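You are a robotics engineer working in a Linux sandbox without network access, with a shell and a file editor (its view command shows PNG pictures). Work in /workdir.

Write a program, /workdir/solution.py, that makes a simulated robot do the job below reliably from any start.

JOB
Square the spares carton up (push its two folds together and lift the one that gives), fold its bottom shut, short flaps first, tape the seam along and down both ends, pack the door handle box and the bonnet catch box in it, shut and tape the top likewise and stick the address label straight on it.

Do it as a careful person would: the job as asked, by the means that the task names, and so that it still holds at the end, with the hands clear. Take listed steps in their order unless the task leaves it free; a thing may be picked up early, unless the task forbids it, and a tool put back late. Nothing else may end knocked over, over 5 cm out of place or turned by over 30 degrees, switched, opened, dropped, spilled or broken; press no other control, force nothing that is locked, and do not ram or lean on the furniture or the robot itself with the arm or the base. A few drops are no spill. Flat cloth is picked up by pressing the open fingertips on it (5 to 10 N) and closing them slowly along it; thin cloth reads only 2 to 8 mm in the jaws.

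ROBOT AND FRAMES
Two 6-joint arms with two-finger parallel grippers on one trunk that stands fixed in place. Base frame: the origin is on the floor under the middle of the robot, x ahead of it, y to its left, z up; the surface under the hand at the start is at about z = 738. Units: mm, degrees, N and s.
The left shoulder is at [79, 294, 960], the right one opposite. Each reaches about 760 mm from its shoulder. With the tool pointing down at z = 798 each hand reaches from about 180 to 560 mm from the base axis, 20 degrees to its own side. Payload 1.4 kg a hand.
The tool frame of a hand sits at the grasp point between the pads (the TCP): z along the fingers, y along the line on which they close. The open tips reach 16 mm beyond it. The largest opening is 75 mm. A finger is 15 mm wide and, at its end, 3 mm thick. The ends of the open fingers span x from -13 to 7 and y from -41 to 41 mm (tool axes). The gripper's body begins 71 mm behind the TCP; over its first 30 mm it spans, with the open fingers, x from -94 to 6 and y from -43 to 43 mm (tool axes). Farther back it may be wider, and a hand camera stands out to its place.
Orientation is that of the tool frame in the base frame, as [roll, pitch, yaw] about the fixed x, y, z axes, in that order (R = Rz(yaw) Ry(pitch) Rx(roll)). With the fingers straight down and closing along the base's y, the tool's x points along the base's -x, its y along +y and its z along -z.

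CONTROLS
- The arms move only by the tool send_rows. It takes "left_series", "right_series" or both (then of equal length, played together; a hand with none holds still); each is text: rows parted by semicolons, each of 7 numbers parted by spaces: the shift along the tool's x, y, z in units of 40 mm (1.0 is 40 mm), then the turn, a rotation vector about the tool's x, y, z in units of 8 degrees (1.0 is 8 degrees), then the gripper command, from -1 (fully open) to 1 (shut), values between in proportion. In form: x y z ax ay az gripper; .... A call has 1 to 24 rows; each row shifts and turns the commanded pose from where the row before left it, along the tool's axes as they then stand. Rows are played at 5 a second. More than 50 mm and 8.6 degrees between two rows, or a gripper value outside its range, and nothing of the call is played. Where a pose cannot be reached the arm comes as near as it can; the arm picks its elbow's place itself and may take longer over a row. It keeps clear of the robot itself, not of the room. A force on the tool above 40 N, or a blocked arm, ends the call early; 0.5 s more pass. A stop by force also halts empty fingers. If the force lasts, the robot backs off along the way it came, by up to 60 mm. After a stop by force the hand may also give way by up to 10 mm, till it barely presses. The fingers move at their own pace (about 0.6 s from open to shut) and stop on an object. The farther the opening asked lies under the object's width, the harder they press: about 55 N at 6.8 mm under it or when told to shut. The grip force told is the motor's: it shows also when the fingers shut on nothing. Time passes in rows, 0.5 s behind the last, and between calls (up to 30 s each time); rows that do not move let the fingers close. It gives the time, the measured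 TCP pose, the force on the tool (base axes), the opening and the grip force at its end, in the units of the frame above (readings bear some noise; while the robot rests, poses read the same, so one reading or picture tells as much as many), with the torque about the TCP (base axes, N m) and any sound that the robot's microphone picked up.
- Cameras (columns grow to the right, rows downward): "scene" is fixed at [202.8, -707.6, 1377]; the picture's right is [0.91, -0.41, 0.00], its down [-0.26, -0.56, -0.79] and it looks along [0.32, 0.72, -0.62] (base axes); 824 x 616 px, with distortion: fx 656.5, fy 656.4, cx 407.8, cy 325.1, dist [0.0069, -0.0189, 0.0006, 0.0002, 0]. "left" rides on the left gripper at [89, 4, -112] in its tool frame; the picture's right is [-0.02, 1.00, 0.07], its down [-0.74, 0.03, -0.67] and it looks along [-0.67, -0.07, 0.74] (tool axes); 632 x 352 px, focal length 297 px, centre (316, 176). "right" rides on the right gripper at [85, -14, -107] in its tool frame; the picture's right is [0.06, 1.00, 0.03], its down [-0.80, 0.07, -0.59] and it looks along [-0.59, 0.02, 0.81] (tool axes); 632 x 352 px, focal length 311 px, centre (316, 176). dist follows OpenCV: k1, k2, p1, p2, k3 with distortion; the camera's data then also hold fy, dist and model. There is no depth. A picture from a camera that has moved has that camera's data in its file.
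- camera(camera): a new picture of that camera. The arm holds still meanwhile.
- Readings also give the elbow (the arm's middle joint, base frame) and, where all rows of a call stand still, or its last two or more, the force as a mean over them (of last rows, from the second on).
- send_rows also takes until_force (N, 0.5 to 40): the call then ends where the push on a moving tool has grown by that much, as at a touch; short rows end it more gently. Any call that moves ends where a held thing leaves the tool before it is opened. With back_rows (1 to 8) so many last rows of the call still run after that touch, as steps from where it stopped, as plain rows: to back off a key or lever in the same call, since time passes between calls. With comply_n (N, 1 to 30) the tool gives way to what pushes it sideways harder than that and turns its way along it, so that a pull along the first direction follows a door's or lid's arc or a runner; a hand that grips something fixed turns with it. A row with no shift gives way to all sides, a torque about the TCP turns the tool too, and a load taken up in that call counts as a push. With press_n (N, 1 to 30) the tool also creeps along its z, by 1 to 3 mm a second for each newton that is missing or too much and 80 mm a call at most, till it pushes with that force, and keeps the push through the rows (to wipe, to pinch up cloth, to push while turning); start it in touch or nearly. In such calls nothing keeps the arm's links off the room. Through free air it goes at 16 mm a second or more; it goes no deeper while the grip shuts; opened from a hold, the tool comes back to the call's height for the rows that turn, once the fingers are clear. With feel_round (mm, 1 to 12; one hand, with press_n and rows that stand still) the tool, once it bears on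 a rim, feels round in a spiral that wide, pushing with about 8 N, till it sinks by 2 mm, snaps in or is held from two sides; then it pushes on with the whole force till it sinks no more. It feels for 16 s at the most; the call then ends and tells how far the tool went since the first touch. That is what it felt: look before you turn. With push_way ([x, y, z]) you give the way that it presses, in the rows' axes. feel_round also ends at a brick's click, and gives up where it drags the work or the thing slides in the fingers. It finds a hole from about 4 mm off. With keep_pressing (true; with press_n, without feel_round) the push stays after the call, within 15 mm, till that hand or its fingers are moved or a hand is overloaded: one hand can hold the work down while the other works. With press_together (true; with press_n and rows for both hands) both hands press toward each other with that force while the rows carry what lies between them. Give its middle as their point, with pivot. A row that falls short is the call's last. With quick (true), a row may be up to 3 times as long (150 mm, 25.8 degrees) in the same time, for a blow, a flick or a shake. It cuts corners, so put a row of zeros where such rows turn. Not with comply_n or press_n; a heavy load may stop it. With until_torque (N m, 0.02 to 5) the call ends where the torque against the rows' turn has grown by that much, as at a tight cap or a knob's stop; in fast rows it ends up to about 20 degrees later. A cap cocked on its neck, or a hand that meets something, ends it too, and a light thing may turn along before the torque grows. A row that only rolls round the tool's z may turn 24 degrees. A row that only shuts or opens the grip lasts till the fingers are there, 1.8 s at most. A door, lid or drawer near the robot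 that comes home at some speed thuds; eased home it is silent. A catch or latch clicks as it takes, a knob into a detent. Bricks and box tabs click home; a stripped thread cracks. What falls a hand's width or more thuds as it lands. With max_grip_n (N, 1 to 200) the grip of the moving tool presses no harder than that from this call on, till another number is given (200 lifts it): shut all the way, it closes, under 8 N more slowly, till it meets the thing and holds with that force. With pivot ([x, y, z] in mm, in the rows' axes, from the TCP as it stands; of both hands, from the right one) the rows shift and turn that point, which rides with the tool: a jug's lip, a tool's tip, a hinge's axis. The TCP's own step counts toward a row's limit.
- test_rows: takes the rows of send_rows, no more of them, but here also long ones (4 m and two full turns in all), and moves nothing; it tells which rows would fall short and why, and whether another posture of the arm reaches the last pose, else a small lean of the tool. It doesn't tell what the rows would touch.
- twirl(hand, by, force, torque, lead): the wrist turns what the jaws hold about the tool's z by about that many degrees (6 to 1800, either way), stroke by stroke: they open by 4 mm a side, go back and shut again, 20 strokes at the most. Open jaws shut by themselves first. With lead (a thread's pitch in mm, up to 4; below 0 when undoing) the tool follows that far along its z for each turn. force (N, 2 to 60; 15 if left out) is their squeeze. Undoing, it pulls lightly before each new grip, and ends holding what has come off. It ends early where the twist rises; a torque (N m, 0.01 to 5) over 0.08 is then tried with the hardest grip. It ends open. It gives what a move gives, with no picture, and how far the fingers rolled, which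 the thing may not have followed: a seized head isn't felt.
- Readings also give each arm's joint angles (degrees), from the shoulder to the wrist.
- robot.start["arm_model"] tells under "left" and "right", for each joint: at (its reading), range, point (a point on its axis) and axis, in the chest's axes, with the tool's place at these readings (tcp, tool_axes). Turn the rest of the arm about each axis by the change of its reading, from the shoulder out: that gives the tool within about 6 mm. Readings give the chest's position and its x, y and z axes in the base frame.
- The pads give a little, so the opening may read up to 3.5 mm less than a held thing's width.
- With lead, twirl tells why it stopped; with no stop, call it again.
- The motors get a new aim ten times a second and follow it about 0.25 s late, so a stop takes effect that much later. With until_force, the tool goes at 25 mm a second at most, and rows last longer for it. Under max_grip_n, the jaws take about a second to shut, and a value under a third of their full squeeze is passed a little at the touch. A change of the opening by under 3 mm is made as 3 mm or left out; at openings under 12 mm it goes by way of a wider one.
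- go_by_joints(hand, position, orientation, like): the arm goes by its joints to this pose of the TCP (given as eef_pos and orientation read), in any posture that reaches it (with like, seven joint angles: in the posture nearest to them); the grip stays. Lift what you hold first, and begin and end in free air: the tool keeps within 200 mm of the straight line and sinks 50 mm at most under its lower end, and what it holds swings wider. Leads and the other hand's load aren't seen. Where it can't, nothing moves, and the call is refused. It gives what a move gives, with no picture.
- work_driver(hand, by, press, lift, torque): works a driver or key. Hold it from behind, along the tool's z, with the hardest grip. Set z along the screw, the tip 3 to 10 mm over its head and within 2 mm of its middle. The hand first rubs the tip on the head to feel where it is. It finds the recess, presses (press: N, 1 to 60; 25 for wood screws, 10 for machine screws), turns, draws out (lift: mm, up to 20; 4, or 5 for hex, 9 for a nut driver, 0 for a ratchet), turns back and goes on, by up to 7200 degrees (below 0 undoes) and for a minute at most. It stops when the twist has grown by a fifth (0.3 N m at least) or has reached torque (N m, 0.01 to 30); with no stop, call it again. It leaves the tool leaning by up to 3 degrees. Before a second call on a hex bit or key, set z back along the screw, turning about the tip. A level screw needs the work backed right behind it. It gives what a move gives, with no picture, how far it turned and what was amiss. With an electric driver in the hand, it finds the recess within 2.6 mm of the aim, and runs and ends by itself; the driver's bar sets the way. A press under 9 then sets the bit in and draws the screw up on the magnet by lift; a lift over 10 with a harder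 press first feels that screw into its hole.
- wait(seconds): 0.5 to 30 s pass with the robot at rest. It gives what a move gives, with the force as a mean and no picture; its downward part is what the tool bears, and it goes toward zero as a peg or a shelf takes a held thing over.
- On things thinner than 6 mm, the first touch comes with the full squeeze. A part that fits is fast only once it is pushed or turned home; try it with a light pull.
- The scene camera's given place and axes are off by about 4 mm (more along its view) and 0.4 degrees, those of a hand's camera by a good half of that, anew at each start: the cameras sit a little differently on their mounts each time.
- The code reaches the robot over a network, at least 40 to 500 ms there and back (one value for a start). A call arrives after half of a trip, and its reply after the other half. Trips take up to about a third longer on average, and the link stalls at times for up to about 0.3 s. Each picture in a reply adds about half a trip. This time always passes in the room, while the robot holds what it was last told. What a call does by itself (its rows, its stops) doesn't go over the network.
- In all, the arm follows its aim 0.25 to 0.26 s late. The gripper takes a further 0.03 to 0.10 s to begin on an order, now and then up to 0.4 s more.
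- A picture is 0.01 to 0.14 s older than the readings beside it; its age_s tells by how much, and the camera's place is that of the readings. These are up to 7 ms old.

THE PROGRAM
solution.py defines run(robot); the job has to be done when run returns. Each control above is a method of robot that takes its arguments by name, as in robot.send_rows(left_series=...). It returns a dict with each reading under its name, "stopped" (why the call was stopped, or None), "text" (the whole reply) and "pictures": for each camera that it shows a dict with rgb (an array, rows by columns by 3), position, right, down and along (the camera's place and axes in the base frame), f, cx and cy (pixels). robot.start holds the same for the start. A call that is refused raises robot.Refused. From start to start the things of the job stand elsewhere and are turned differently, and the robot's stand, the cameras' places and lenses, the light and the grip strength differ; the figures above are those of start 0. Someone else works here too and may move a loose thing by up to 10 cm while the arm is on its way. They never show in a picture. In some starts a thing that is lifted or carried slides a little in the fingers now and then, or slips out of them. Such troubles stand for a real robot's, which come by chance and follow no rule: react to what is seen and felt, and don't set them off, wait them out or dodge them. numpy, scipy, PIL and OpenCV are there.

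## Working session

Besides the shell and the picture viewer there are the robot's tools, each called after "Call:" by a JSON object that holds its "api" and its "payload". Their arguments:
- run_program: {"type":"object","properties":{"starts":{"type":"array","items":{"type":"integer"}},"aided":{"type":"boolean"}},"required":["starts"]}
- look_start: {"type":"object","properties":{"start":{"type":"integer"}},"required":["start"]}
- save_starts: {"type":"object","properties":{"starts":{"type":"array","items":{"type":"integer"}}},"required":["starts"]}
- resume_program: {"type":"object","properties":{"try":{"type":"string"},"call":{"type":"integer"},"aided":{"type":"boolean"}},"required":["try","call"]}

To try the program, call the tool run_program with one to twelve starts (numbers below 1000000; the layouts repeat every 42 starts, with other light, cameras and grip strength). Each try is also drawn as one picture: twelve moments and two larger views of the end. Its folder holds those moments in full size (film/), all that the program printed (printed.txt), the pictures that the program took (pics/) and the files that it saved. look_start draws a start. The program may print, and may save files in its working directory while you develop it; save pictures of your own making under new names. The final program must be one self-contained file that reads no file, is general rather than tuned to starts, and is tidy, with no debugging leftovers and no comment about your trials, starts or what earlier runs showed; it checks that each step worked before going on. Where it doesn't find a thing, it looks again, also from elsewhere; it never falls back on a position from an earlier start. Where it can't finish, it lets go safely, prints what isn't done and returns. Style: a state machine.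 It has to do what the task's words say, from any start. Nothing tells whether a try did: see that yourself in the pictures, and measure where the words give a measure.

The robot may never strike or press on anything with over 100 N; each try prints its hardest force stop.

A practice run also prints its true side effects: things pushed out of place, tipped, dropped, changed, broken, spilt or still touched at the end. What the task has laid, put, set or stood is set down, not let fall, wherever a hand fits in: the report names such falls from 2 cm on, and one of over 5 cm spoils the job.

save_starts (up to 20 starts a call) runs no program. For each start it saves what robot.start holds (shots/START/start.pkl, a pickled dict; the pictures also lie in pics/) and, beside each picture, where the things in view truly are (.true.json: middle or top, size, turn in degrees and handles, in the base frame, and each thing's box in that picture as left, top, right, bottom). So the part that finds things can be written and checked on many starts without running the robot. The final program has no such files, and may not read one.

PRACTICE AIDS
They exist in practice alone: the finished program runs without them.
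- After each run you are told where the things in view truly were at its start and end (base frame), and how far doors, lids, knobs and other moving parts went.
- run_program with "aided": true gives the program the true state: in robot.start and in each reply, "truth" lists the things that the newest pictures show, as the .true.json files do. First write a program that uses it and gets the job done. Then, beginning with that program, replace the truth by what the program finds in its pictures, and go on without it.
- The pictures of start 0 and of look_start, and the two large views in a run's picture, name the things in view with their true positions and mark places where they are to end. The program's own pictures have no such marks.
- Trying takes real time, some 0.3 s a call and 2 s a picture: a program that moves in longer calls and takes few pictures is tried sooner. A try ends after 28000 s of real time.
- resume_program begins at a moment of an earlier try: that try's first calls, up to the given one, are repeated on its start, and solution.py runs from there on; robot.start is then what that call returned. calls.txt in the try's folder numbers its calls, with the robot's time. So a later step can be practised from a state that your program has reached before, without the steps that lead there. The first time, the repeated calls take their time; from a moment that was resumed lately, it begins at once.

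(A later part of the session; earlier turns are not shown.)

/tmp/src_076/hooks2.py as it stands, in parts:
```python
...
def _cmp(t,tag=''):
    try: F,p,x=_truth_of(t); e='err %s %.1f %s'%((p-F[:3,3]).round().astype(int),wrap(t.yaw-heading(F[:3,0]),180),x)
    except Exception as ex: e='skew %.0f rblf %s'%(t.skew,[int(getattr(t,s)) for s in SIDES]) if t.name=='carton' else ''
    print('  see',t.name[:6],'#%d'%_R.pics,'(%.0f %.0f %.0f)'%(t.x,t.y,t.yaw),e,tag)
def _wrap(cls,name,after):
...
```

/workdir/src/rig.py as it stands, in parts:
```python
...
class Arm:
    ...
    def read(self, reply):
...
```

```bash
cd /workdir && cat src/hooks.py; cat mk.py
```

```text
# ======== dev hooks
import pickle, builtins, base64, zlib, time as _time, traceback as _tb
np.set_printoptions(precision=1, suppress=True, linewidth=170)
_LOG=open('out.txt','w'); _CALLS=[]; _VIEWS=[]; _SNAPS=[]
def print(*a): builtins.print(*a,file=_LOG,flush=True)
def _freeze(o):
    if isinstance(o,_Rec): return {'__c':'robot'}
    if isinstance(o,dict): return {k:_freeze(v) for k,v in o.items()}
    if type(o) in (list,tuple): return type(o)(_freeze(v) for v in o)
    if type(o).__name__ in globals() and hasattr(o,'__dict__') and not callable(o):
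        return {'__c':type(o).__name__,'__id':id(o),**{k:_freeze(v) for k,v in vars(o).items() if not (isinstance(o,View) and k not in('camera','lens','given','place','joints','widths','held','number'))}}
    return o
def _thaw(o,robot,seen):
    if isinstance(o,dict) and '__c' in o:
        if o['__c']=='robot': return robot
        if o['__id'] not in seen:
            seen[o['__id']]=x=object.__new__(globals()[o['__c']]); vars(x).update({k:_thaw(v,robot,seen) for k,v in o.items() if k[:2]!='__'})
        return seen[o['__id']]
    if isinstance(o,dict): return {k:_thaw(v,robot,seen) for k,v in o.items()}
    if type(o) in (list,tuple): return type(o)(_thaw(v,robot,seen) for v in o)
    return o
class _Rec:
    def __init__(s,robot): s.robot=robot; s.start=s.last=robot.start; s.Refused=robot.Refused; s.pics=0; s.truth={}
    def __getattr__(s,name):
        def call(**kw):
            r=getattr(s.robot,name)(**kw); s.pics+=name=='camera'
            if 'clock' in r: s.last=r
            s.truth.update({t['name']:dict(t,clock=s.last['clock']) for t in r.get('truth') or []})
            _CALLS.append((name,kw,{k:v for k,v in r.items() if k!='pictures'}))
            if name=='send_rows':
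                for l in r['text'].split('\n'):
                    if l and not l.startswith(('left_','right_','chest','clock','left j','right j','stops so','hardest','stopped')): print('  !',r['clock'],l[:170])
            return r
        return call
_vinit=View.__init__
def _vi(self,camera,picture,arms):
    _vinit(self,camera,picture,arms); self.number=_R.pics; _VIEWS.append(_freeze(self))
View.__init__=_vi
def run(robot):
    global _R,_J
    _R=_Rec(robot); _J=None
    try:
        if _RESUME:
            _J=_thaw(pickle.loads(zlib.decompress(base64.b64decode(_RESUME))),_R,{})
            _J.visits=Counter()
        else: _J=Job(_R)
        _main(_J)
    except Exception as e: print('CRASH',repr(e)[:200],' '.join('%s:%d'%(f.name,f.lineno) for f in _tb.extract_tb(e.__traceback__)[3:]))
    finally: print('peak MB',__import__('resource').getrusage(0).ru_maxrss//1024); pickle.dump(dict(calls=_CALLS,views=_VIEWS,snaps=_SNAPS,end=_freeze(_J)),open('log.pkl','wb'))
def _main(job): job.run()
"""python3 mk.py [final] [x=EXP] [r=RUNDIR:SNAP]  builds solution.py"""
import sys,pickle,base64,zlib,glob,os
A=dict((a+'=').split('=')[:2] for a in sys.argv[1:])
src=''.join(open('src/%s.py'%n).read() for n in ('kin','rig','eyes','things','ways','job') if os.path.exists('src/%s.py'%n))
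if 'final' not in A:
    res=None
    if 'r' in A:
        d,k,*st=A['r'].split(':'); d=glob.glob('runs/'+d)[0]; L=pickle.load(open(d+'/log.pkl','rb'))
        name,clock,snap=L['snaps'][int(k)]
        if st: snap['at_state']=st[0]
        C=[l.split() for l in open(d+'/calls.txt') if 'camera' not in l]; n=min(C,key=lambda l:abs(float(l[1])-clock))
        print('resume',d[5:],name,clock,'call',n); res=base64.b64encode(zlib.compress(pickle.dumps(snap)))
    src+=open('src/hooks.py').read()+'_RESUME=%r\n'%res+(open('src/hooks2.py').read() if os.path.exists('src/hooks2.py') else '')+(open('exp/%s.py'%A['x']).read() if 'x' in A else '')
if 'final' not in A: src+='_VERB=%r; _STOP=%r; _MAXREC=%s\n'%('v' in A,A.get('s'),A.get('m',99))
open('solution.py','w').write(src); compile(src,'solution.py','exec')
```

```bash
cd /workdir && sed -n 520,1040p src/job.py
```

```text
            find(box, views, length=8)
        self.leaflet, self.gun_place = Leaflet(spots, self.bench), self.gun.frame
        self.views, self.features = [], []
        return "lay_out"

    def squares_at(self, frame, margin, movable):
        """Whether the flat carton can be squared and stood up from a pose."""
        carton, room = copy.copy(self.carton), self.room(self.carton, *movable)
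        carton.put(frame)
        tube = copy.copy(carton)
        tube.open_to(85)
        steps = [(hand, partial(squaring_way, carton, hand), SQUARING) for hand in HANDS]
        steps.append(("left", partial(standing_way, tube, self.stands["short"]), STANDING))
        return room_for(patch((-205, -60), (205, 60)), frame, self.bench.beyond()) > 10 and all(
            self.best_room(*step, room, 20) > margin for step in steps)

    def path_to_square(self, movable, margin):
        """The poses by which the flat carton comes to where it can be squared, if there are any."""
        start, fixed = self.carton.frame, self.blocks(self.carton, *movable)
        if self.squares_at(start, max(margin - 9, 0), movable):
            return [start]
        goals = self.bench.places(range(380, 500, 20), range(-330, -50, 30), range(-110, -79, 10))
        for goal, bow in itertools.product(sorted(goals, key=partial(effort, start)), (0, 40, 80)):
            aside = -bow * self.bench.frame[:3, 0]
            path = [shifted(blend(start, goal, t), aside * min(1, 5 * t, 5 - 5 * t))
                    for t in np.linspace(0, 1, 16)]
            gaps = room_for(patch((-182, -127), (182, 127)), np.array(path), fixed)
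            if gaps.min() >= min(10, gaps[0] - 3) and self.squares_at(goal, margin, movable):
                return path
        return None

    def lay_out(self):
        """Clears the work place and draws the flat carton to where both hands reach."""
        carton, boxes = self.carton, self.movable
        self.stands = self.stands or {work: self.stand_for(work, [*boxes, self.gun]) for work in STANDS}
        for margin, movable in itertools.product((18, 10, 4), (boxes, [*boxes, self.gun])):
            if path := self.path_to_square(movable, margin):
                zones = [block(frame, (-182, -127, 0), (182, 127, 100)) for frame in path]
                with suppress(NoRoom):
                    if self.gun in movable:
                        places = self.gun_places(TAKING_UP, zones + [block(path[-1], (0, -100, 0), (305, 100, 100))])
                        self.carry(self.gun, ["right"], GUN_GRIPS, places, self.locate(self.gun, ["right"]))
                    break
        else:
            raise Trouble("there is no room to square the carton")
        zones += [block(path[-1], (-240, -30, 0), (240, 30, 100))]
        zones += [block(frame, *GROUND[work]) for work, frame in self.stands.items()]
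        for box in sorted(boxes, key=lambda box: box.x):
            try:
                if room_for(box.outline(), box.frame, zones) < 0:
                    self.park(box, zones, "left")
            except NoRoom:
                boxes.remove(box)
                self.stands = {}
                return "lay_out"
        self.locate(carton)
        if effort(path[0], carton.frame) > 20:
            return "lay_out"
        if len(path) == 1:
            return "square"
        path = [frame for frame in path if apart(frame, path[0])[1] < 55]
        spread = rot(Z, -heading(path[len(path) // 2][:3, 0])) @ Y * 95
        self.drag(carton, {hand: [apply(frame, 13 * Z - OUTWARD[hand] * spread) for frame in path]
                           for hand in HANDS}, 4)
        carton.put(path[-1])
        self.locate(carton)
        return "lay_out"

    def square(self):
        """Pushes the folds together, lifts the one that gives and folds it well past square."""
        carton = self.carton
        ways = self.plan_both(
            partial(squaring_way, carton), SQUARING, lambda hand, side, tilt, twist:
            abs(tilt - (48 if hand == "left" else 39)) + abs(twist + 15 * OUTWARD[hand]) / 5)
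        self.begin(ways, right=10)
        self.along(ways, 1, 2, 6)
        self.along(ways, 2, 5, 3)
        self.along(ways, 5, 10)
        tips = [apply(arm.place, TIP) for arm in self.arms.values()]
        if carton.skew < 20 and not 312 < math.dist(*tips) < 348:
            self.rig.follow(8, 5, **{hand: [way[5][0], way[0]] for hand, way in ways.items()})
            raise Trouble("the fold did not give")
        self.along(ways, 10, OVERFOLDED)
        self.rig.wait(10)
        self.along(ways, OVERFOLDED, None, 10)
        carton.open_to(85.0)
        self.locate(carton)
        if carton.skew < 72:
            raise Trouble("the carton did not stay square")
        self.done.add("square the carton")
        return "stand_up"

    def stand_up(self):
        """Stands the lying carton up, with the end that faces the robot uppermost."""
        carton, rig, goal = self.carton, self.rig, self.stand_for("short")
        ways = {"left": self.plan("left", partial(standing_way, carton, goal), STANDING, [carton],
                                  cost=lambda side, lean, turn: (abs(lean + 35) + turn) / 3, opening=40)}
        self.begin(ways, left=60)
        self.along(ways, 1, 2, 12)
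        self.arms["left"].opening = 20
        self.along(ways, 2, 3)
        rig.jaws(left=0)
        if not 1 < self.arms["left"].width < 9:
            raise Trouble("the flap is not in the jaws")
        self.along(ways, 3, -2, 12)
        carton.lying = False
        carton.put(goal)
        rig.jaws(left=60)
        self.along(ways, -2, None, 12)
        self.locate_either_way()
        if carton.lying:
            raise Trouble("the carton does not stand")
        return "pack" if carton.lower else "fold_short"

    def fold_short(self):
        """Holds the tube square by its short flaps, and folds them in so far that they stay down."""
        carton, rig = self.carton, self.rig
        self.slide(self.stand_for("short"))
        carton.skew = 90.0
        rests = {hand: getattr(carton, hand) for hand in HANDS}
        gripping = [hand for hand in HANDS if rests[hand] <= UPRIGHT]
        first, second = sorted(HANDS, key=lambda hand: max(rests[hand], UPRIGHT))
        ways = self.plan_both(partial(folding_way, carton), FOLDING,
                              lambda hand, side, tilt, lean: tilt + abs(lean) / 3)
        self.begin(ways, **{hand: 60 if hand in gripping else FOLDING_OPENING for hand in HANDS})
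        self.along(ways, 1, 3)
        for hand in reversed(gripping):
            rig.jaws(**{hand: 0})
        for hand, end, between in ((first, 10, ways[first][13:]), (second, 8, ways[first][18:13:-1])):
            rig.jaws(**{hand: FOLDING_OPENING})
            rig.bend(hand, ways[hand][3:end], -carton.hinge(hand)[:3, 1])
            rig.follow(12, **{first: between})
        self.along(ways, 7, 12)
        rig.wait(14)
        self.along(ways, 12, 16, 10)
        carton.left = carton.right = 85.0
        self.locate(carton)
        if min(carton.left, carton.right) < 66:
            raise Trouble("the short flaps do not stay down")
        return "fold_long"

    def fold_long(self):
        """Folds the long flaps in over the short ones."""
        carton, rig = self.carton, self.rig
        self.slide(self.stand_for("long"))
        if max(carton.back, carton.front) < 28 and min(carton.left, carton.right) < 58:
            return "fold_short"
        if carton.back < 28:
            hinge = carton.hinge("back")
            ways = {"left": self.plan("left", partial(tucking_way, hinge), TUCKING, [carton]),
                    "right": self.plan("right", partial(pinning_way, hinge), PINNING, [carton])}
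            self.begin(ways, left=40, right=75)
            self.along(ways, 1, 2, 12)
            rig.jaws(left=0)
            rig.go(8, right=ways["right"][2])
            rig.follow(8, 4, left=ways["left"][2:5])
            rig.wait(10)
            rig.go(left=ways["left"][5])
            rig.jaws(left=40)
            rig.go(12, left=ways["left"][6], right=ways["right"][0])
            carton.back = 35.0
            self.locate(carton)
        self.crease()
        self.locate(carton)
        if min(carton.back, carton.front) < 42:
            raise Trouble("the long flaps do not stay down")
        self.done.add(f"fold the {self.end}")
        return "take_gun"

    def take_gun(self):
        """Places the carton for taping and takes the gun up, which may have to be turned first."""
        gun = self.gun
        self.slide(self.stand_for("tape"))
        if min(self.carton.back, self.carton.front) < 33:
            return "fold_long"
        views = self.locate(gun, ["right"])
        if self.room_at_gun(gun.frame[None], TAKING_UP).max() > 4:
            self.pick("right", gun, TAPING_GRIP, views)
            return "tape"
        self.move_gun(self.gun_places(TAKING_UP), views)
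        return "take_gun"

    def fetch_gun(self):
        """Lays the gun, which has fallen, on its plate again and clear of the work."""
        gun = self.gun
        if gun.lie % 180:
            track = apply(gun.frame, [(26, 7 + y * sin(gun.lie), 88) for y in (-52, 60)])
            self.drag(gun, {nearer_hand(gun): track}, 0)
        elif gun.lie:
            self.flip_gun(self.locate(gun, ["right"]))
        else:
            self.move_gun(self.gun_places(TAKING_UP), self.locate(gun, ["right"]))
            if not gun.fallen:
                return "recover"
        gun.fallen = True
        self.locate_fallen(gun)
        return "fetch_gun"

    def sight_roller(self):
        """Looks how the gun now sits in the jaws."""
        arm = self.arms["right"]
        held, arm.held = HeldGun(arm.place, arm.grip), ()
        firm = held.sight(*self.eyes.look("left"))
        arm.take(self.gun, held.grip)
        if not firm:
            raise Trouble("the tape gun has shifted in the jaws")

    def tape(self):
        """Holds the flaps shut and tapes up the far end, along the seam and down the near end."""
        carton, rig, gun_hand = self.carton, self.rig, self.arms["right"]

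        def stations(path):
            return taping_way(carton.top, gun_hand.grip, path)

        self.locate(carton, ["left"])
        shut = {"left": self.plan("left", partial(shutting_way, carton.top), SHUTTING, [carton], opening=70)}
        self.begin(shut, left=70)
        rig.go(12, right=shifted(gun_hand.aim, 40 * Z))
        self.travel("right", stations(TAPE_APPROACH)[0])
        rig.settle("right")
        self.sight_roller()
        press = {"left": self.plan("left", partial(steadying_way, carton.top), PRESSING, [carton], ample=30,
                                   cost=lambda bearing, tilt, roll: tilt / 3,
                                   other=self.gun_sweep(carton.top, gun_hand.grip))}
        self.along(shut, 1, 5)
        if self.arms["left"].lag[2] < -20:
            raise Trouble("the flaps do not shut")
        ajar, carton.back, carton.front = carton.back, 90.0, 90.0
        rig.track("right", stations(TAPE_APPROACH[1:]))
        rig.sounds = ""
        rig.track("right", stations(TAPE_START))
        carton.put(carton.frame @ pose(np.clip(5.5 - gun_hand.lag @ carton.frame[:3, 0], -9, 9) * X))
        rig.track("right", stations(TAPE_UP))
        for hop in (18, 22, 26):
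            rig.track("right", stations([(106, hop, 84, 0.2), (99, 12.5, 85, 2)]))
            if gun_hand.lag @ carton.frame[:3, 0] > -4:
                break
        rig.track("right", stations(TAPE_ON))
        if "rip" not in rig.sounds:
            carton.back = carton.front = ajar
            raise Trouble("the tape did not take")
        gun_hand.take(self.gun, pose((gun_hand.lag[2] - 2) * X) @ gun_hand.grip)
        self.along(shut, 5, None, 12)
        self.rest("left")
        rig.track("right", stations(TAPE_ALONG))
        self.begin(press)
        self.along(press, 1, None)
        rig.track("right", stations(TAPE_DOWN + TAPE_CUT))
        rig.follow(10, 4, right=stations(TAPE_LEAVE))
        rig.follow(12, left=press["left"][::-1])
        with suppress(NoRoom):
            self.rest("left")
        self.put_down("right", self.gun.frame)
        return "check_tape"

    def check_tape(self):
        """Looks at the seam and at both ends; where tape is missing, it is taped again."""
        carton = self.carton
        views = self.locate(carton)
        if carton.back + carton.front < 144:
            return "take_gun"
        for aside, (hand, end) in itertools.product((-100, -40, -160), OUTWARD.items()):
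            if not np.all(carton.tape_contrast(views)[1 + end] > 0.07):
                target, place = apply(carton.top, [(109 * end, 0, -40), (295 * end, aside, 115)])
                with suppress(NoRoom):
                    views += self.eyes.look_at(hand, target, place, self.room())
        bare = max(np.count_nonzero(contrast < 0.07) for contrast in carton.tape_contrast(views))
        if bare < 2:
            self.done.add(f"tape the {self.end}")
        elif self.visits["check_tape", len(self.packed)] < 4:
            raise Trouble("the tape does not cover the seam")
        return "make_way" if self.packed else "turn"

    def turn(self):
        """Turns the carton over on to its taped bottom."""
        carton = self.carton
        self.slide(self.stand_for("turn"))
        ways = self.plan_both(partial(turning_way, carton), CLAMPING,
                              lambda hand, side, tilt, lean: abs(abs(lean) - 30) / 2)
        self.begin(ways)
        self.along(ways, 1, 8)
        self.along(ways, 8, None)
        carton.put(carton.frame @ pose(30 * Y))
        return "check_turn"

    def check_turn(self):
        """Looks which way up the carton has come down."""
        carton = self.carton
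        seam = apply(carton.frame, [[(x, 0, 181) for x in range(-80, 81, 10)]])
        carton.set_flaps(upper=0.0, lower=90)
        views = self.locate_either_way()
        if carton.lying:
            return "stand_up"
        if sum(view.sample(view.shows("tape"), seam).sum() for view in views) < 0:
            return "pack"
        carton.set_flaps(upper=90.0, lower=0)
        self.locate(carton)
        return "turn"

    def free_stands(self, xs, ys, yaws):
        """Those of some places to which the carton can be slid, the nearest first."""
        carton, frames = self.carton, self.bench.places(xs, ys, yaws)
        frames = frames[(room_for(patch((-120, -90), (120, 90)), frames, self.blocks(carton)) > 0)
                        & (room_for(patch((-85, -55), (85, 55)), frames, self.bench.beyond()) > 0)]
        return [frame for frame in sorted(frames, key=partial(effort, carton.frame))
                if self.room_to_slide(frame) > 7]

    @contextmanager
    def carton_at(self, frame):
        """For planning, takes the carton to stand elsewhere."""
        true_frame = self.carton.frame
        self.carton.put(frame)
        yield
        self.carton.put(true_frame)

    def room_to_pack(self, frame, hand):
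        """The room that a hand has to take the next box and pack it, with the carton in a frame."""
        box = self.waiting[0]
        with self.carton_at(frame):
            room = self.grip_room(hand, box, box.frame, box_grips(box)).max()
            if room < 2:
                return room
            return min(room, self.best_room(hand, partial(packing_way, self.carton, box, not self.packed), PACKING,
                                            self.room(self.carton), box.girth) - 5)

    def arrange(self):
        """Slides the carton to where a hand can pack the next box, or else moves the box too."""
        carton = self.carton
        frames = self.free_stands(range(350, 441, 30), range(-230, 11, 40), (-50, -75)) + [carton.frame]
        choice = first_good(list(itertools.product(frames, HANDS)), lambda choice: self.room_to_pack(*choice), 10)
        if self.room_to_pack(*choice) > 5 and effort(carton.frame, choice[0]) > 20:
            self.slide(choice[0])
            return "pack"
        self.slide(min(frames, key=lambda frame: max(frame[1, 3], -215)))
        try:
            self.park(self.waiting[0], [block(carton.frame, (-160, -90, 0), (160, 90, 100))], "right")
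        except NoRoom:
            self.waiting.reverse()
        return "pack"

    def pack(self):
        """Puts the next box into the carton."""
        carton, rig, box = self.carton, self.rig, self.waiting[0]
        views, grips = self.locate(box, [nearer_hand(box)]), box_grips(box)
        if carton.contains(box):
            return "check_pack"
        hand = max(HANDS, key=partial(self.room_to_pack, carton.frame))
        if self.room_to_pack(carton.frame, hand) < 2:
            return "arrange"
        way = self.plan(hand, partial(packing_way, carton, box, not self.packed), PACKING, [carton], opening=box.girth,
                        cost=lambda end, pitch, lean: (pitch + abs(lean)) / 3)
        self.pick(hand, box, first_good(grips, lambda grip: self.grip_room(hand, box, box.frame, grip[None])[0], 7), views)
        self.travel(hand, way[0])
        rig.settle(hand)
        rig.follow(10, 5, **{hand: way[1:-1] + [(way[-1], -3.5 * Z)]})
        box.put(way[-1] @ inv(self.arms[hand].grip))
        box.fallen = False
        self.arms[hand].take(None)
        self.arms[hand].push = -2 * Z
        rig.jaws(**{hand: self.arms[hand].width + 10})
        rig.follow(12, 5, **{hand: way[::-1]})
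        return "check_pack"

    def check_pack(self):
        """Looks whether the box lies in the carton."""
        carton, box = self.carton, self.waiting[0]
        if not any(self.find_in([view], box) and carton.contains(box) for view in self.locate(carton)[:-1]):
            box.fallen = True
            raise Trouble(f"the {box.name} is not seen in the carton")
        if box.fallen and not self.packed and apply(inv(carton.frame) @ box.frame, box.outline())[:, 1].min() < 12:
            return "sweep"
        self.packed.append(self.waiting.pop(0))
        self.done.add(f"pack the {box.name}")
        return "pack" if self.waiting else "fold_short"

    def sweep(self):
        """Pushes the first box, which has fallen into the carton, aside to make room for the second."""
        carton, box = self.carton, self.waiting[0]
        make, box.fallen = partial(sweeping_way, carton, box), False
        hand = max(HANDS, key=lambda hand: self.best_room(hand, make, PACKING, self.room(carton)))
        ways = {hand: self.plan(hand, make, PACKING, [carton], cost=lambda end, pitch, lean: (pitch + abs(lean)) / 3)}
        self.begin(ways)
        self.rig.settle(hand)
        self.along(ways, 1, None, 10)
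        return "check_pack"

    def label_way(self, side, pitch, slant):
        return (peeling_way(self.feeder, label_grip(side, pitch, slant))
                + labelling_way(self.carton.top, side, slant))

    def label_room(self):
        return self.room(self.feeder) + Thing.blocks(self.feeder)

    def make_way(self):
        """Slides the carton to where it lets the left hand come at the label nearly level."""
        def merit(frame):
            with self.carton_at(frame):
                return self.best_room("left", self.label_way, (EITHER, (14, 22), PEELING[2]),
                                      self.label_room())

        self.locate(self.feeder, ["left"])
        frames = self.free_stands((380, 410, 440), range(-230, -100, 40), (-75, -58, -41))
        self.slide(first_good([self.carton.frame, *frames], merit, 7))
        return "peel"

    def peel(self):
        """Peels the label off the feeder."""
        rig, arm = self.rig, self.arms["left"]
        self.rest("right")
        self.locate(self.feeder, ["left"])
        rig.jaws(left=0)
        empty = arm.width
        self.label_hold = rig.choose("left", self.label_way, PEELING, self.label_room(), ample=7,
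                                     cost=lambda side, pitch, slant: pitch + abs(slant) / 3)
        way = self.label_way(*self.label_hold)
        self.begin({"left": way}, left=32)
        rig.go(8, left=way[1])
        rig.settle("left")
        rig.follow(4, left=way[2:4])
        rig.jaws(left=0)
        rig.follow(6, left=way[4:8])
        if arm.width < empty + 0.1:
            raise Trouble("the label is not in the jaws")
        arm.held, self.feeder.loaded = [(0, 0, 16, 5), (0, 0, 60, 45), (0, 0, 100, 45)], False
        return "label"

    def label(self):
        """Lays the label along the seam and presses it on."""
        carton, rig, arm = self.carton, self.rig, self.arms["left"]
        way = self.label_way(*self.label_hold)
        self.travel("left", way[8])
        arm.held = arm.held[:1]
        rig.settle("left")
        rig.follow(5, left=way[9:11])
        for along in (40, 0, -45):
            dab = {"right": self.plan("right", partial(pressing_way, carton.top, (along, 35), 8),
                                      PRESSING, [carton], other=arm.balls(), ample=20)}
            self.begin(dab)
            self.along(dab, 1, None)
            if along > 0:
                rig.jaws(left=10)
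                arm.take(None)
                rig.go(5, left=way[11])
                self.rest("left")
            rig.follow(12, right=dab["right"][::-1])
        return "check_label"

    def check_label(self):
        """Looks whether the label lies straight on its flap."""
        label = Label()
        self.rest("right")
        views = self.locate(self.carton)
        label.put(self.carton.top @ pose(36 * Y))
        aim = label.frame
        label.fit(views)
        if label.likeness(views) < 0.4 or apart(aim, label.frame)[0] > 35:
            raise Trouble("the label is not on the carton")
        if apart(aim, label.frame)[1] < 10:
            self.done.add("stick the label on straight")
        return "clear"

    def clear(self):
        """Puts the gun back as it was found and takes the hands away."""
        views = self.locate(self.gun, ["right"])
        if effort(self.gun_place, self.gun.frame) > 40:
            places = [blend(self.gun_place, self.gun.frame, part) for part in (0, 0.1, 0.2)]
            self.carry(self.gun, ["right"], GUN_GRIPS, places, views)
            return "clear"
        self.done.add("put the tape gun back")
        for hand in HANDS:
            self.rest(hand)
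        return None

    def recover(self):
        """Gets clear after a trouble, and finds from the carton's state where to go on."""
        self.back_off()
        if not self.leaflet:
            return "survey"
        for thing in self.things():
            if thing.fallen:
                self.locate_fallen(thing)
        if self.gun.fallen:
            self.locate_either_way()
            return "fetch_gun"
        if self.failed in ("turn", "check_turn"):
            return "check_turn"
        self.locate_either_way()
        if self.carton.lying:
            return "lay_out" if self.carton.skew < 20 else "square" if self.carton.skew < 72 else "stand_up"
        if self.failed == "stand_up" and self.carton.lower:
            return "pack"
        return "label" if self.arms["left"].busy else GO_BACK.get(self.failed, self.failed)

    def give_up(self):
        for move in (self.back_off, *[partial(self.rest, hand) for hand in HANDS]):
            with suppress(Trouble, self.rig.robot.Refused):
                move()

    def run(self):
        state = "come_home"
        while state:
            self.visits[state, len(self.packed)] += 1
            if self.visits[state, len(self.packed)] > (12 if state == "recover" else 7):
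                state = "give_up"
            try:
                state = self.step(state)
            except (Trouble, self.rig.robot.Refused) as trouble:
                print(f"{state}: {trouble}")
                self.failed = self.failed if state in ("recover", "fetch_gun") else state
                state = "recover"
        undone = [step for step in STEPS if step not in self.done]
        print("Not done: " + "; ".join(undone) if undone else "The carton is packed, taped and labelled.")

    def step(self, state):
        return getattr(self, state)()


def run(robot):
    Job(robot).run()
```

```bash
cd /workdir && cat src/rig.py
```

```text
# ---------------------------------------------------------------- moving the arms
# A way is a list of stations. A station is a true tool pose, or such a pose and the force
# with which the tool is to push there; the soft joints are sent that much beyond the pose.

NO_PUSH = np.zeros(3)
TRUNK = [block(np.eye(4), (-200, -438, 0), (168, 438, 860)),
         block(np.eye(4), (-100, -50, 0), (10, 50, 2000))]


class Trouble(Exception):
    """A step cannot go on as planned."""


class NoRoom(Trouble):
    """A move was not begun, because it is out of reach or something is in its way."""


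def other_hand(hand):
    return HANDS[hand == "left"]


def with_push(station):
    return station if isinstance(station, tuple) else (station, NO_PUSH)


def poses_of(way):
    return np.array([with_push(station)[0] for station in way])


class Arm:
    """One arm: where it is read, where it truly aims, and what it holds."""

    def __init__(self, hand, reply):
        self.hand = hand
        self.offsets = np.zeros(6)          # true joint angles less the read ones
        self.read_joints, self.push = np.zeros(6), NO_PUSH
        self.take(None)
        self.read(reply)
        self.opening = self.width
        self.rest_here()

    def read(self, reply):
        turn = Rotation.from_euler("xyz", reply[self.hand + "_orientation"], degrees=True)
        self.reading = pose(reply[self.hand + "_eef_pos"], turn.as_matrix())
        q = joints_for(self.hand, self.reading)[0]
        q += droop(self.hand, q, self.load(q, self.push))
        q[0] = np.clip(self.read_joints[0], q[0] - PLAY[0], q[0] + PLAY[0])
        self.read_joints = q
        self.width, self.posture = reply[self.hand + "_width"], list(reply[self.hand + "_joint angles"])

    def rest_here(self):
        self.command, self.joints = self.reading, self.read_joints + self.offsets
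        self.push, self.trim = NO_PUSH, np.zeros(6)

    def take(self, thing, grip=None):
        """Notes what the hand holds, by which grip, and from which point it then pushes."""
        self.thing, self.grip, self.held, self.point = thing, grip, (), TIP
        if thing:
            balls = thing.balls()
            self.held = np.c_[apply(inv(grip), balls[:, :3]), balls[:, 3]]
            self.point = apply(inv(grip), thing.point)

    @property
    def aim(self):
        return link_frames(self.hand, self.joints)[-1]

    @property
    def place(self):
        return link_frames(self.hand, self.read_joints + self.offsets)[-1]

    @property
    def busy(self):
        return len(self.held) > 0 or self.push.any()

    @property
    def holds(self):
        return bool(self.thing) and abs(self.width + 1 - self.thing.girth) < 9

    @property
    def lag(self):
        """From where the point that pushes is, to where it should be."""
        return apply(self.aim, self.point) - apply(self.place, self.point)

    def balls(self):
        return shunned(arm_balls(self.hand, self.joints, self.width, self.held))

    def sweeps(self, way):
        """The balls of the arm at all stations of a way."""
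        q = self.solve(poses_of(way))[0]
        centres, radii = shunned(arm_balls(self.hand, q, self.width, self.held))
        return centres.reshape(-1, 3), np.tile(radii, len(way))

    def solve(self, poses):
        q, margin = joints_for(self.hand, poses)
        read = q - self.offsets
        return q, np.minimum(margin, np.minimum(read - JOINT_LOW, JOINT_HIGH - read).min(-1))

    def takes(self, postures, poses):
        """Whether the arm takes just these postures for their poses, with room to spare."""
        q, margin = self.solve(poses)
        return (np.abs(q - postures).max(-1) < 1) & (margin > 6)

    def load(self, q, push):
        """The motors' torque for a push and for the weight of what is held."""
        tool = link_frames(self.hand, q)[-1]
        torque = jacobian(self.hand, q, apply(tool, self.point))[:, :3] @ push
        if self.thing:
            balance = apply(tool @ inv(self.grip), self.thing.balance)
            torque += jacobian(self.hand, q, balance)[:, 2] * self.thing.weight
        return torque

    def command_for(self, q, push):
        load = self.load(q, push)
        q = q - self.offsets - droop(self.hand, q, load) + self.trim + np.degrees(load / STIFFNESS)
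        return link_frames(self.hand, np.clip(q, JOINT_LOW + 2, JOINT_HIGH - 2))[-1]

    def series(self, commands):
        """The text of the rows that lead from the present command through some others."""
        grip, lines = np.clip(1 - self.opening / 37.5, -1, 1), []
        for a, b in itertools.pairwise([self.command, *commands]):
            step = inv(a) @ b
            numbers = [*step[:3, 3] / 40, *to_rotvec(step[:3, :3]) / 8, grip]
            lines.append(" ".join(f"{n:.5f}" for n in numbers))
        return "; ".join(lines)


class Rig:
    """Plans and plays the moves of both arms."""

    def __init__(self, robot):
        self.robot = robot
        self.arms = {hand: Arm(hand, robot.start) for hand in HANDS}
        self.sounds = ""

    def note(self, reply):
        for arm in self.arms.values():
            arm.read(reply)
        self.sounds += str(reply.get("heard") or "")

    def wait(self, seconds):
        self.note(self.robot.wait(seconds=seconds))

    def play(self, rows, **options):
        """Plays rows of (joint angles, push, command) for one hand or both."""
        for first in range(0, len(next(iter(rows.values()))), 24):
            call = {self.arms[hand]: rows[hand][first:first + 24] for hand in rows}
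            reply = self.robot.send_rows(**options, **{
                arm.hand + "_series": arm.series([row[2] for row in call[arm]]) for arm in call})
            for arm in call:
                arm.joints, arm.push, arm.command = call[arm][-1]
            self.note(reply)
            if reply["stopped"]:
                for arm in call:
                    arm.rest_here()
                raise Trouble(reply["stopped"])
            for hand in rows:
                if f"{hand} hand out of reach" in reply["text"]:
                    self.realign(hand)

    def rows_along(self, legs, step, turn):
        """Cuts legs into rows; a leg gives, for each hand, joint angles and push at t in 0..1."""
        rows = {hand: [] for hand in legs[0]}
        last = {hand: self.arms[hand].command for hand in rows}
        loaded = {hand: self.arms[hand].command_for(*at(0)) for hand, at in legs[0].items()}
        for left in range(round(max(apart(last[hand], loaded[hand])[1] for hand in rows) / 4), 0, -1):
            for hand, at in legs[0].items():
                last[hand] = blend(last[hand], loaded[hand], 1 / left)
                rows[hand].append((*at(0), last[hand]))
        for leg in legs:
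            count = 1
            for hand, at in leg.items():
                point = pose(self.arms[hand].point)
                far, turned = apart(*[self.arms[hand].command_for(*at(t)) @ point for t in (0, 1)])
                count = max(count, math.ceil(max(far / step, turned / turn)))
            while True:
                new = {hand: [(*s, self.arms[hand].command_for(*s))
                              for s in map(at, np.linspace(0, 1, count + 1)[1:])]
                       for hand, at in leg.items()}
                steps = [apart(a, b) for hand in new for a, b in
                         itertools.pairwise([last[hand]] + [row[2] for row in new[hand]])]
                if np.all(np.max(steps, 0) < (48, 8.4)):
                    break
                count += 1 + count // 3
                if count > 300:
                    raise Trouble("the arm cannot follow that way")
            for hand in rows:
                rows[hand] += new[hand]
                last[hand] = new[hand][-1][2]
        return rows

    def follow(self, step=20, turn=6, **ways):
        """Takes the hands straight from station to station, in step with each other."""
        def line(arm, a, b):
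            point = pose(arm.point)

            def at(t):
                q, margin = arm.solve(blend(a[0] @ point, b[0] @ point, t) @ inv(point))
                if margin < -4:
                    raise NoRoom(f"the {arm.hand} hand cannot reach that pose")
                return q, a[1] + t * (b[1] - a[1])
            return at

        legs = [{} for _ in range(max(map(len, ways.values())))]
        for hand, way in ways.items():
            arm = self.arms[hand]
            way = [(arm.aim, arm.push)] + [with_push(s) for s in way + way[-1:] * len(legs)]
            for leg, (a, b) in zip(legs, itertools.pairwise(way)):
                leg[hand] = line(arm, a, b)
        self.play(self.rows_along(legs, step, turn))

    def go(self, step=20, turn=6, **stations):
        self.follow(step, turn, **{hand: [station] for hand, station in stations.items()})

    def jaws(self, squeeze=200, **openings):
        rows = {}
        for hand, opening in openings.items():
            arm = self.arms[hand]
            arm.opening = opening
            rows[hand] = [(arm.joints, arm.push, arm.command)]
        self.play(rows, max_grip_n=squeeze)

    def settle(self, hand):
        """Takes out, in free air, what friction leaves between aim and place."""
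        arm = self.arms[hand]
        arm.trim = arm.trim + np.clip(arm.joints - arm.read_joints - arm.offsets, -2, 2)
        self.go(**{hand: arm.aim})

    def track(self, hand, way):
        """Rolls along a surface, and takes out at each station how far the hand has strayed."""
        arm = self.arms[hand]
        for T, push in way:
            self.go(8, 4, **{hand: (T, push)})
            normal = push / max(np.linalg.norm(push), 0.5)
            given = normal * (arm.lag @ normal)
            if np.linalg.norm(arm.lag - given) > 45:
                raise Trouble(f"the {hand} hand has strayed from its way")
            strayed = arm.solve(shifted(T, -given))[0] - arm.read_joints - arm.offsets
            arm.trim = arm.trim + 0.7 * np.clip(strayed, -2.5, 2.5)

    def realign(self, hand):
        """Makes the robot's commanded pose agree with the one that is kept here."""
        arm = self.arms[hand]
        for arm.command in (arm.command, arm.reading):
            turn = Rotation.from_matrix(arm.command[:3, :3]).as_euler("xyz", degrees=True)
            with suppress(self.robot.Refused):
                return self.note(self.robot.go_by_joints(
                    hand=hand, position=arm.command[:3, 3].tolist(), orientation=turn.tolist(),
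                    like=arm.posture))
        raise Trouble(f"the {hand} hand is at the end of its reach")

    def steer(self, stations, squeeze):
        """Brings what both hands squeeze along a direction on to its place against friction."""
        lead = {hand: np.zeros(3) for hand in stations}
        for _ in range(2):
            miss = {hand: (self.arms[hand].lag - lead[hand]) * (1, 1, 0) for hand in stations}
            common = sum(miss.values()) @ squeeze / 2
            for hand in stations:
                lead[hand] += 0.7 * (miss[hand] + (common - miss[hand] @ squeeze) * squeeze)
            self.go(8, **{hand: (shifted(T, lead[hand]), push) for hand, (T, push) in stations.items()})

    def bend(self, hand, stroke, inward):
        """One hand bends a flap along a stroke, and the other holds against it. Early in the
        stroke, both push harder till they have come as near to each other as they should."""
        def push_to(stations, extra=0):
            stations = [(T, push + extra * inward) for T, push in stations]
            self.follow(6, 5, **{hand: stations, holder.hand: [
                (hold, down - (push @ inward) * inward) for _, push in stations]})

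        pusher, holder = self.arms[hand], self.arms[other_hand(hand)]
        hold, down, more = holder.aim, holder.push * Z, 0
        slack = holder.lag * down.any()
        push_to(stroke[:1])
        for station in stroke[1:4]:
            for _ in range(4):
                push_to([station], more)
                lag = (pusher.lag - holder.lag + slack) @ inward
                more += np.clip(0.08 * (lag + 2), -1.5, 1.5)
                if lag < 5:
                    break
            if lag > 15:
                raise Trouble("a flap does not give")
        push_to(stroke[4:])

    def clearance(self, hand, q, blocks, opening, held, other, touching=False):
        """The least gap of each posture; with touching, the fingertips are left out."""
        balls = arm_balls(hand, q, opening, held)
        gaps = gaps_to_blocks(balls, blocks + TRUNK)
        upper, lower = [(balls[0][..., part, :], balls[1][part])
                        for part in (slice(0, 4), slice(11, None))]
        gap = np.minimum(gaps[..., 1:-4 if touching else None].min(-1),
                         gap_between(upper, lower) - 10)
        return gap if other is None else np.minimum(gap, gap_between(shunned(balls), other) - 15)

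    def rate(self, hand, poses, blocks, opening=0, held=(), other=None):
        """For each row of poses, the least room that it leaves, in mm or in degrees of a joint."""
        q, room = self.arms[hand].solve(poses)
        room = room.min(-1)
        near = room > -5
        if near.any():
            gaps = [self.clearance(hand, some, blocks, opening, held, other, touching=True).min(-1)
                    for some in np.array_split(q[near], 1 + near.sum() // 150)]
            room[near] = np.minimum(room[near], np.concatenate(gaps))
        return room

    def choose(self, hand, make, options, blocks, cost=lambda *option: 0, ample=10, **carried):
        """Of all combinations of options, the one for which make gives the best way."""
        options = list(itertools.product(*options))
        room = self.rate(hand, np.array([poses_of(make(*o)) for o in options]), blocks, **carried)
        merit = 4 * np.minimum(room, ample) + 20 * np.minimum(room, 2) - [cost(*o) for o in options]
        if room[merit.argmax()] < -3:
            raise NoRoom(f"the {hand} hand has no room for that")
        return options[merit.argmax()]

    def swing(self, hand, postures):
        """Takes an arm straight by its joints through some postures."""
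        def line(a, b):
            return {hand: lambda t: (a + t * (b - a), NO_PUSH)}

        arm = self.arms[hand]
        arm.trim = np.zeros(6)
        legs = [line(a, b) for a, b in itertools.pairwise([arm.joints, *postures])]
        self.play(self.rows_along(legs, *((25, 6) if arm.thing else (40, 8))))

    def travel(self, hand, goal, blocks, berth=12):
        """Takes a hand through free air, by way of up to two other postures."""
        arm, other = self.arms[hand], self.arms[other_hand(hand)].balls()
        start, (end, margin) = arm.joints, arm.solve(with_push(goal)[0])
        if margin < -3 or gap_between(arm.sweeps([goal]), other) < 5:
            raise NoRoom(f"the {hand} hand cannot reach that pose")

        def gap(q):
            return self.clearance(hand, q, blocks, max(arm.width, arm.opening), arm.held, other)

        def free(a, b):
            t = np.linspace(0, 1, 4 + int(np.abs(b - a).max() / 2.5))
            gaps = gap(a + t[:, None] * (b - a))
            ends = np.minimum(gaps[0] - 2 + 40 * t, gaps[-1] + 38 - 40 * t)
            return np.all(gaps >= np.minimum(berth, ends))

        if free(start, end):
            return self.swing(hand, [end])
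        random = np.random.default_rng(0)
        vias = (start + (end - start) * np.clip(random.uniform(-0.5, 1.5, (1500, 1)), 0, 1)
                + random.normal(size=(1500, 6)) * random.uniform(4, 35, (1500, 1)))
        vias = np.clip(vias, JOINT_LOW + 14, JOINT_HIGH - 14)
        vias = vias[arm.takes(vias, link_frames(hand, vias)[-1]) & (gap(vias) > 1.6 * berth)]
        vias = vias[np.argsort(sum(np.linalg.norm(vias - q, axis=1) for q in (start, end)))]
        firsts, lasts = [], []
        for via in vias[:400]:
            out, back = free(start, via), free(via, end)
            if out and back:
                return self.swing(hand, [via, end])
            firsts += [via] if out else []
            lasts += [via] if back else []
        for a, b in itertools.product(firsts[:40], lasts[:40]):
            if free(a, b):
                return self.swing(hand, [a, b, end])
        if berth > 3:
            return self.travel(hand, goal, blocks, 3)
        raise NoRoom(f"the {hand} hand finds no free way")
```

```bash
cd /workdir && grep -n "GUN_GRIPS\|HOISTING\|ON_BACK\|TAKING_UP\|TAPING_GRIP" src/ways.py; sed -n '/^def gun_grip/,/^def shutting_way/p' src/ways.py
```

```text
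214:TAPING_GRIP = gun_grip(-1, 24)
215:GUN_GRIPS = np.array([gun_grip(side, pitch, roll) for roll in (0, 10, -10, 18, -18, 26, -26)
217:TAKING_UP = np.array([[pose(65 * Z) @ TAPING_GRIP, TAPING_GRIP]])
218:ON_BACK = pose((0, 48, -4))                 # where the handle is when the gun lies plate up
228:HOISTING = (EITHER, (24, 5, 42), (0, 15, -15, 28, -28))
307:                      ("right", partial(taping_way, carton.top, TAPING_GRIP, TAPE_APPROACH + TAPE_ALONG + TAPE_DOWN + TAPE_CUT), ())],
def gun_grip(side, pitch, roll=0, along=-64):
    """A hand on the gun's handle, in the gun's frame; with side -1 its camera faces the nose."""
    return pose((along, -17, 26), rot(X, roll) @ rot(Y, -pitch) @ TOOL_DOWN @ rot(Z, 90 - 90 * side))


TAPING_GRIP = gun_grip(-1, 24)
GUN_GRIPS = np.array([gun_grip(side, pitch, roll) for roll in (0, 10, -10, 18, -18, 26, -26)
                      for pitch in (24, 12, 3, 36, 48, -12, -24) for side in EITHER if pitch > 0 or side < 0])
TAKING_UP = np.array([[pose(65 * Z) @ TAPING_GRIP, TAPING_GRIP]])
ON_BACK = pose((0, 48, -4))                 # where the handle is when the gun lies plate up


def hoisting_way(side, pitch, lean):
    """In the gun's frame: the hand comes down on the end of the handle and raises it till the
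    gun hangs from it. Backwards, it lays a hanging gun down."""
    return np.array([pose(R=rot(X, lean * z / 250)) @ pose((x, 0, z)) @ gun_grip(side, pitch, along=-122)
                     for x, z in ((0, 65), (0, 0), (9, 69), (48, 149), (113, 207), (172, 250))])


HOISTING = (EITHER, (24, 5, 42), (0, 15, -15, 28, -28))


def taping_way(top, grip, path):
    """Stations for the roller: along the seam, height, the handle's slope, and the push."""
    way = []
    for along, up, slope, push in path:
        turn = axes(-Y, X * cos(slope) - Z * sin(slope))
        inward = -Z - 0.1 * X if up > 10 else -np.sign(along) * X
        way.append((top @ pose(vec(along, 0, up) - turn @ Gun.point, turn) @ grip,
                    push * top[:3, :3] @ inward))
    return way


TAPE_APPROACH = [(150, 70, 75, 0), (150, -20, 84, 0), (135, -47, 87, 0)]
TAPE_START = [(121, -46, 87, 2), (121, -46, 87, 5), (121, -32, 87, 5)]
TAPE_UP = [(121, -18, 87, 4.5), (121, -6, 86, 2.5), (119, 7, 84, 1)]
TAPE_ON = [(along, 12.5, 85, push) for along, push in ((88, 3.5), (76, 6), (62, 9), (46, 9), (28, 9))]
TAPE_ALONG = [(28 - 19 * i, 12.5, 85 - 7.5 * i, 9 - i / 3) for i in range(7)]
TAPE_DOWN = [(-95, 12.5, 39, 4), (-104, 12.5, 39, 1.5), (-117, 10.5, 39, 0.2), (-124, -11, 39, 0.5),
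             (-121, -16, 39, 2.5), *[(-121, up, 39, 5) for up in (-27, -39, -50)]]
TAPE_CUT = [(-121, -51, 52, 5), (-123, -52, 61, 5), (-126, -53, 70, 5)]
TAPE_LEAVE = [(-150, -57, 60, 0), (-156, -20, 52, 0)]


def shutting_way(top, lean):
```

```bash
cd /workdir && python3 - <<'E'
s=open('src/hooks2.py').read()
s=s.replace("""'(%.0f %.0f %.0f)'%(t.x,t.y,t.yaw),e,tag)""","""'(%.0f %.0f %.0f)'%(t.x,t.y,t.yaw),e,tag,*['lie',t.lie]*bool(t.lie))""")
open('src/hooks2.py','w').write(s)
E
rm -rf /tmp/src_077; cp -r src /tmp/src_077; python3 mk.py m=5
```

```text
(no output)
```

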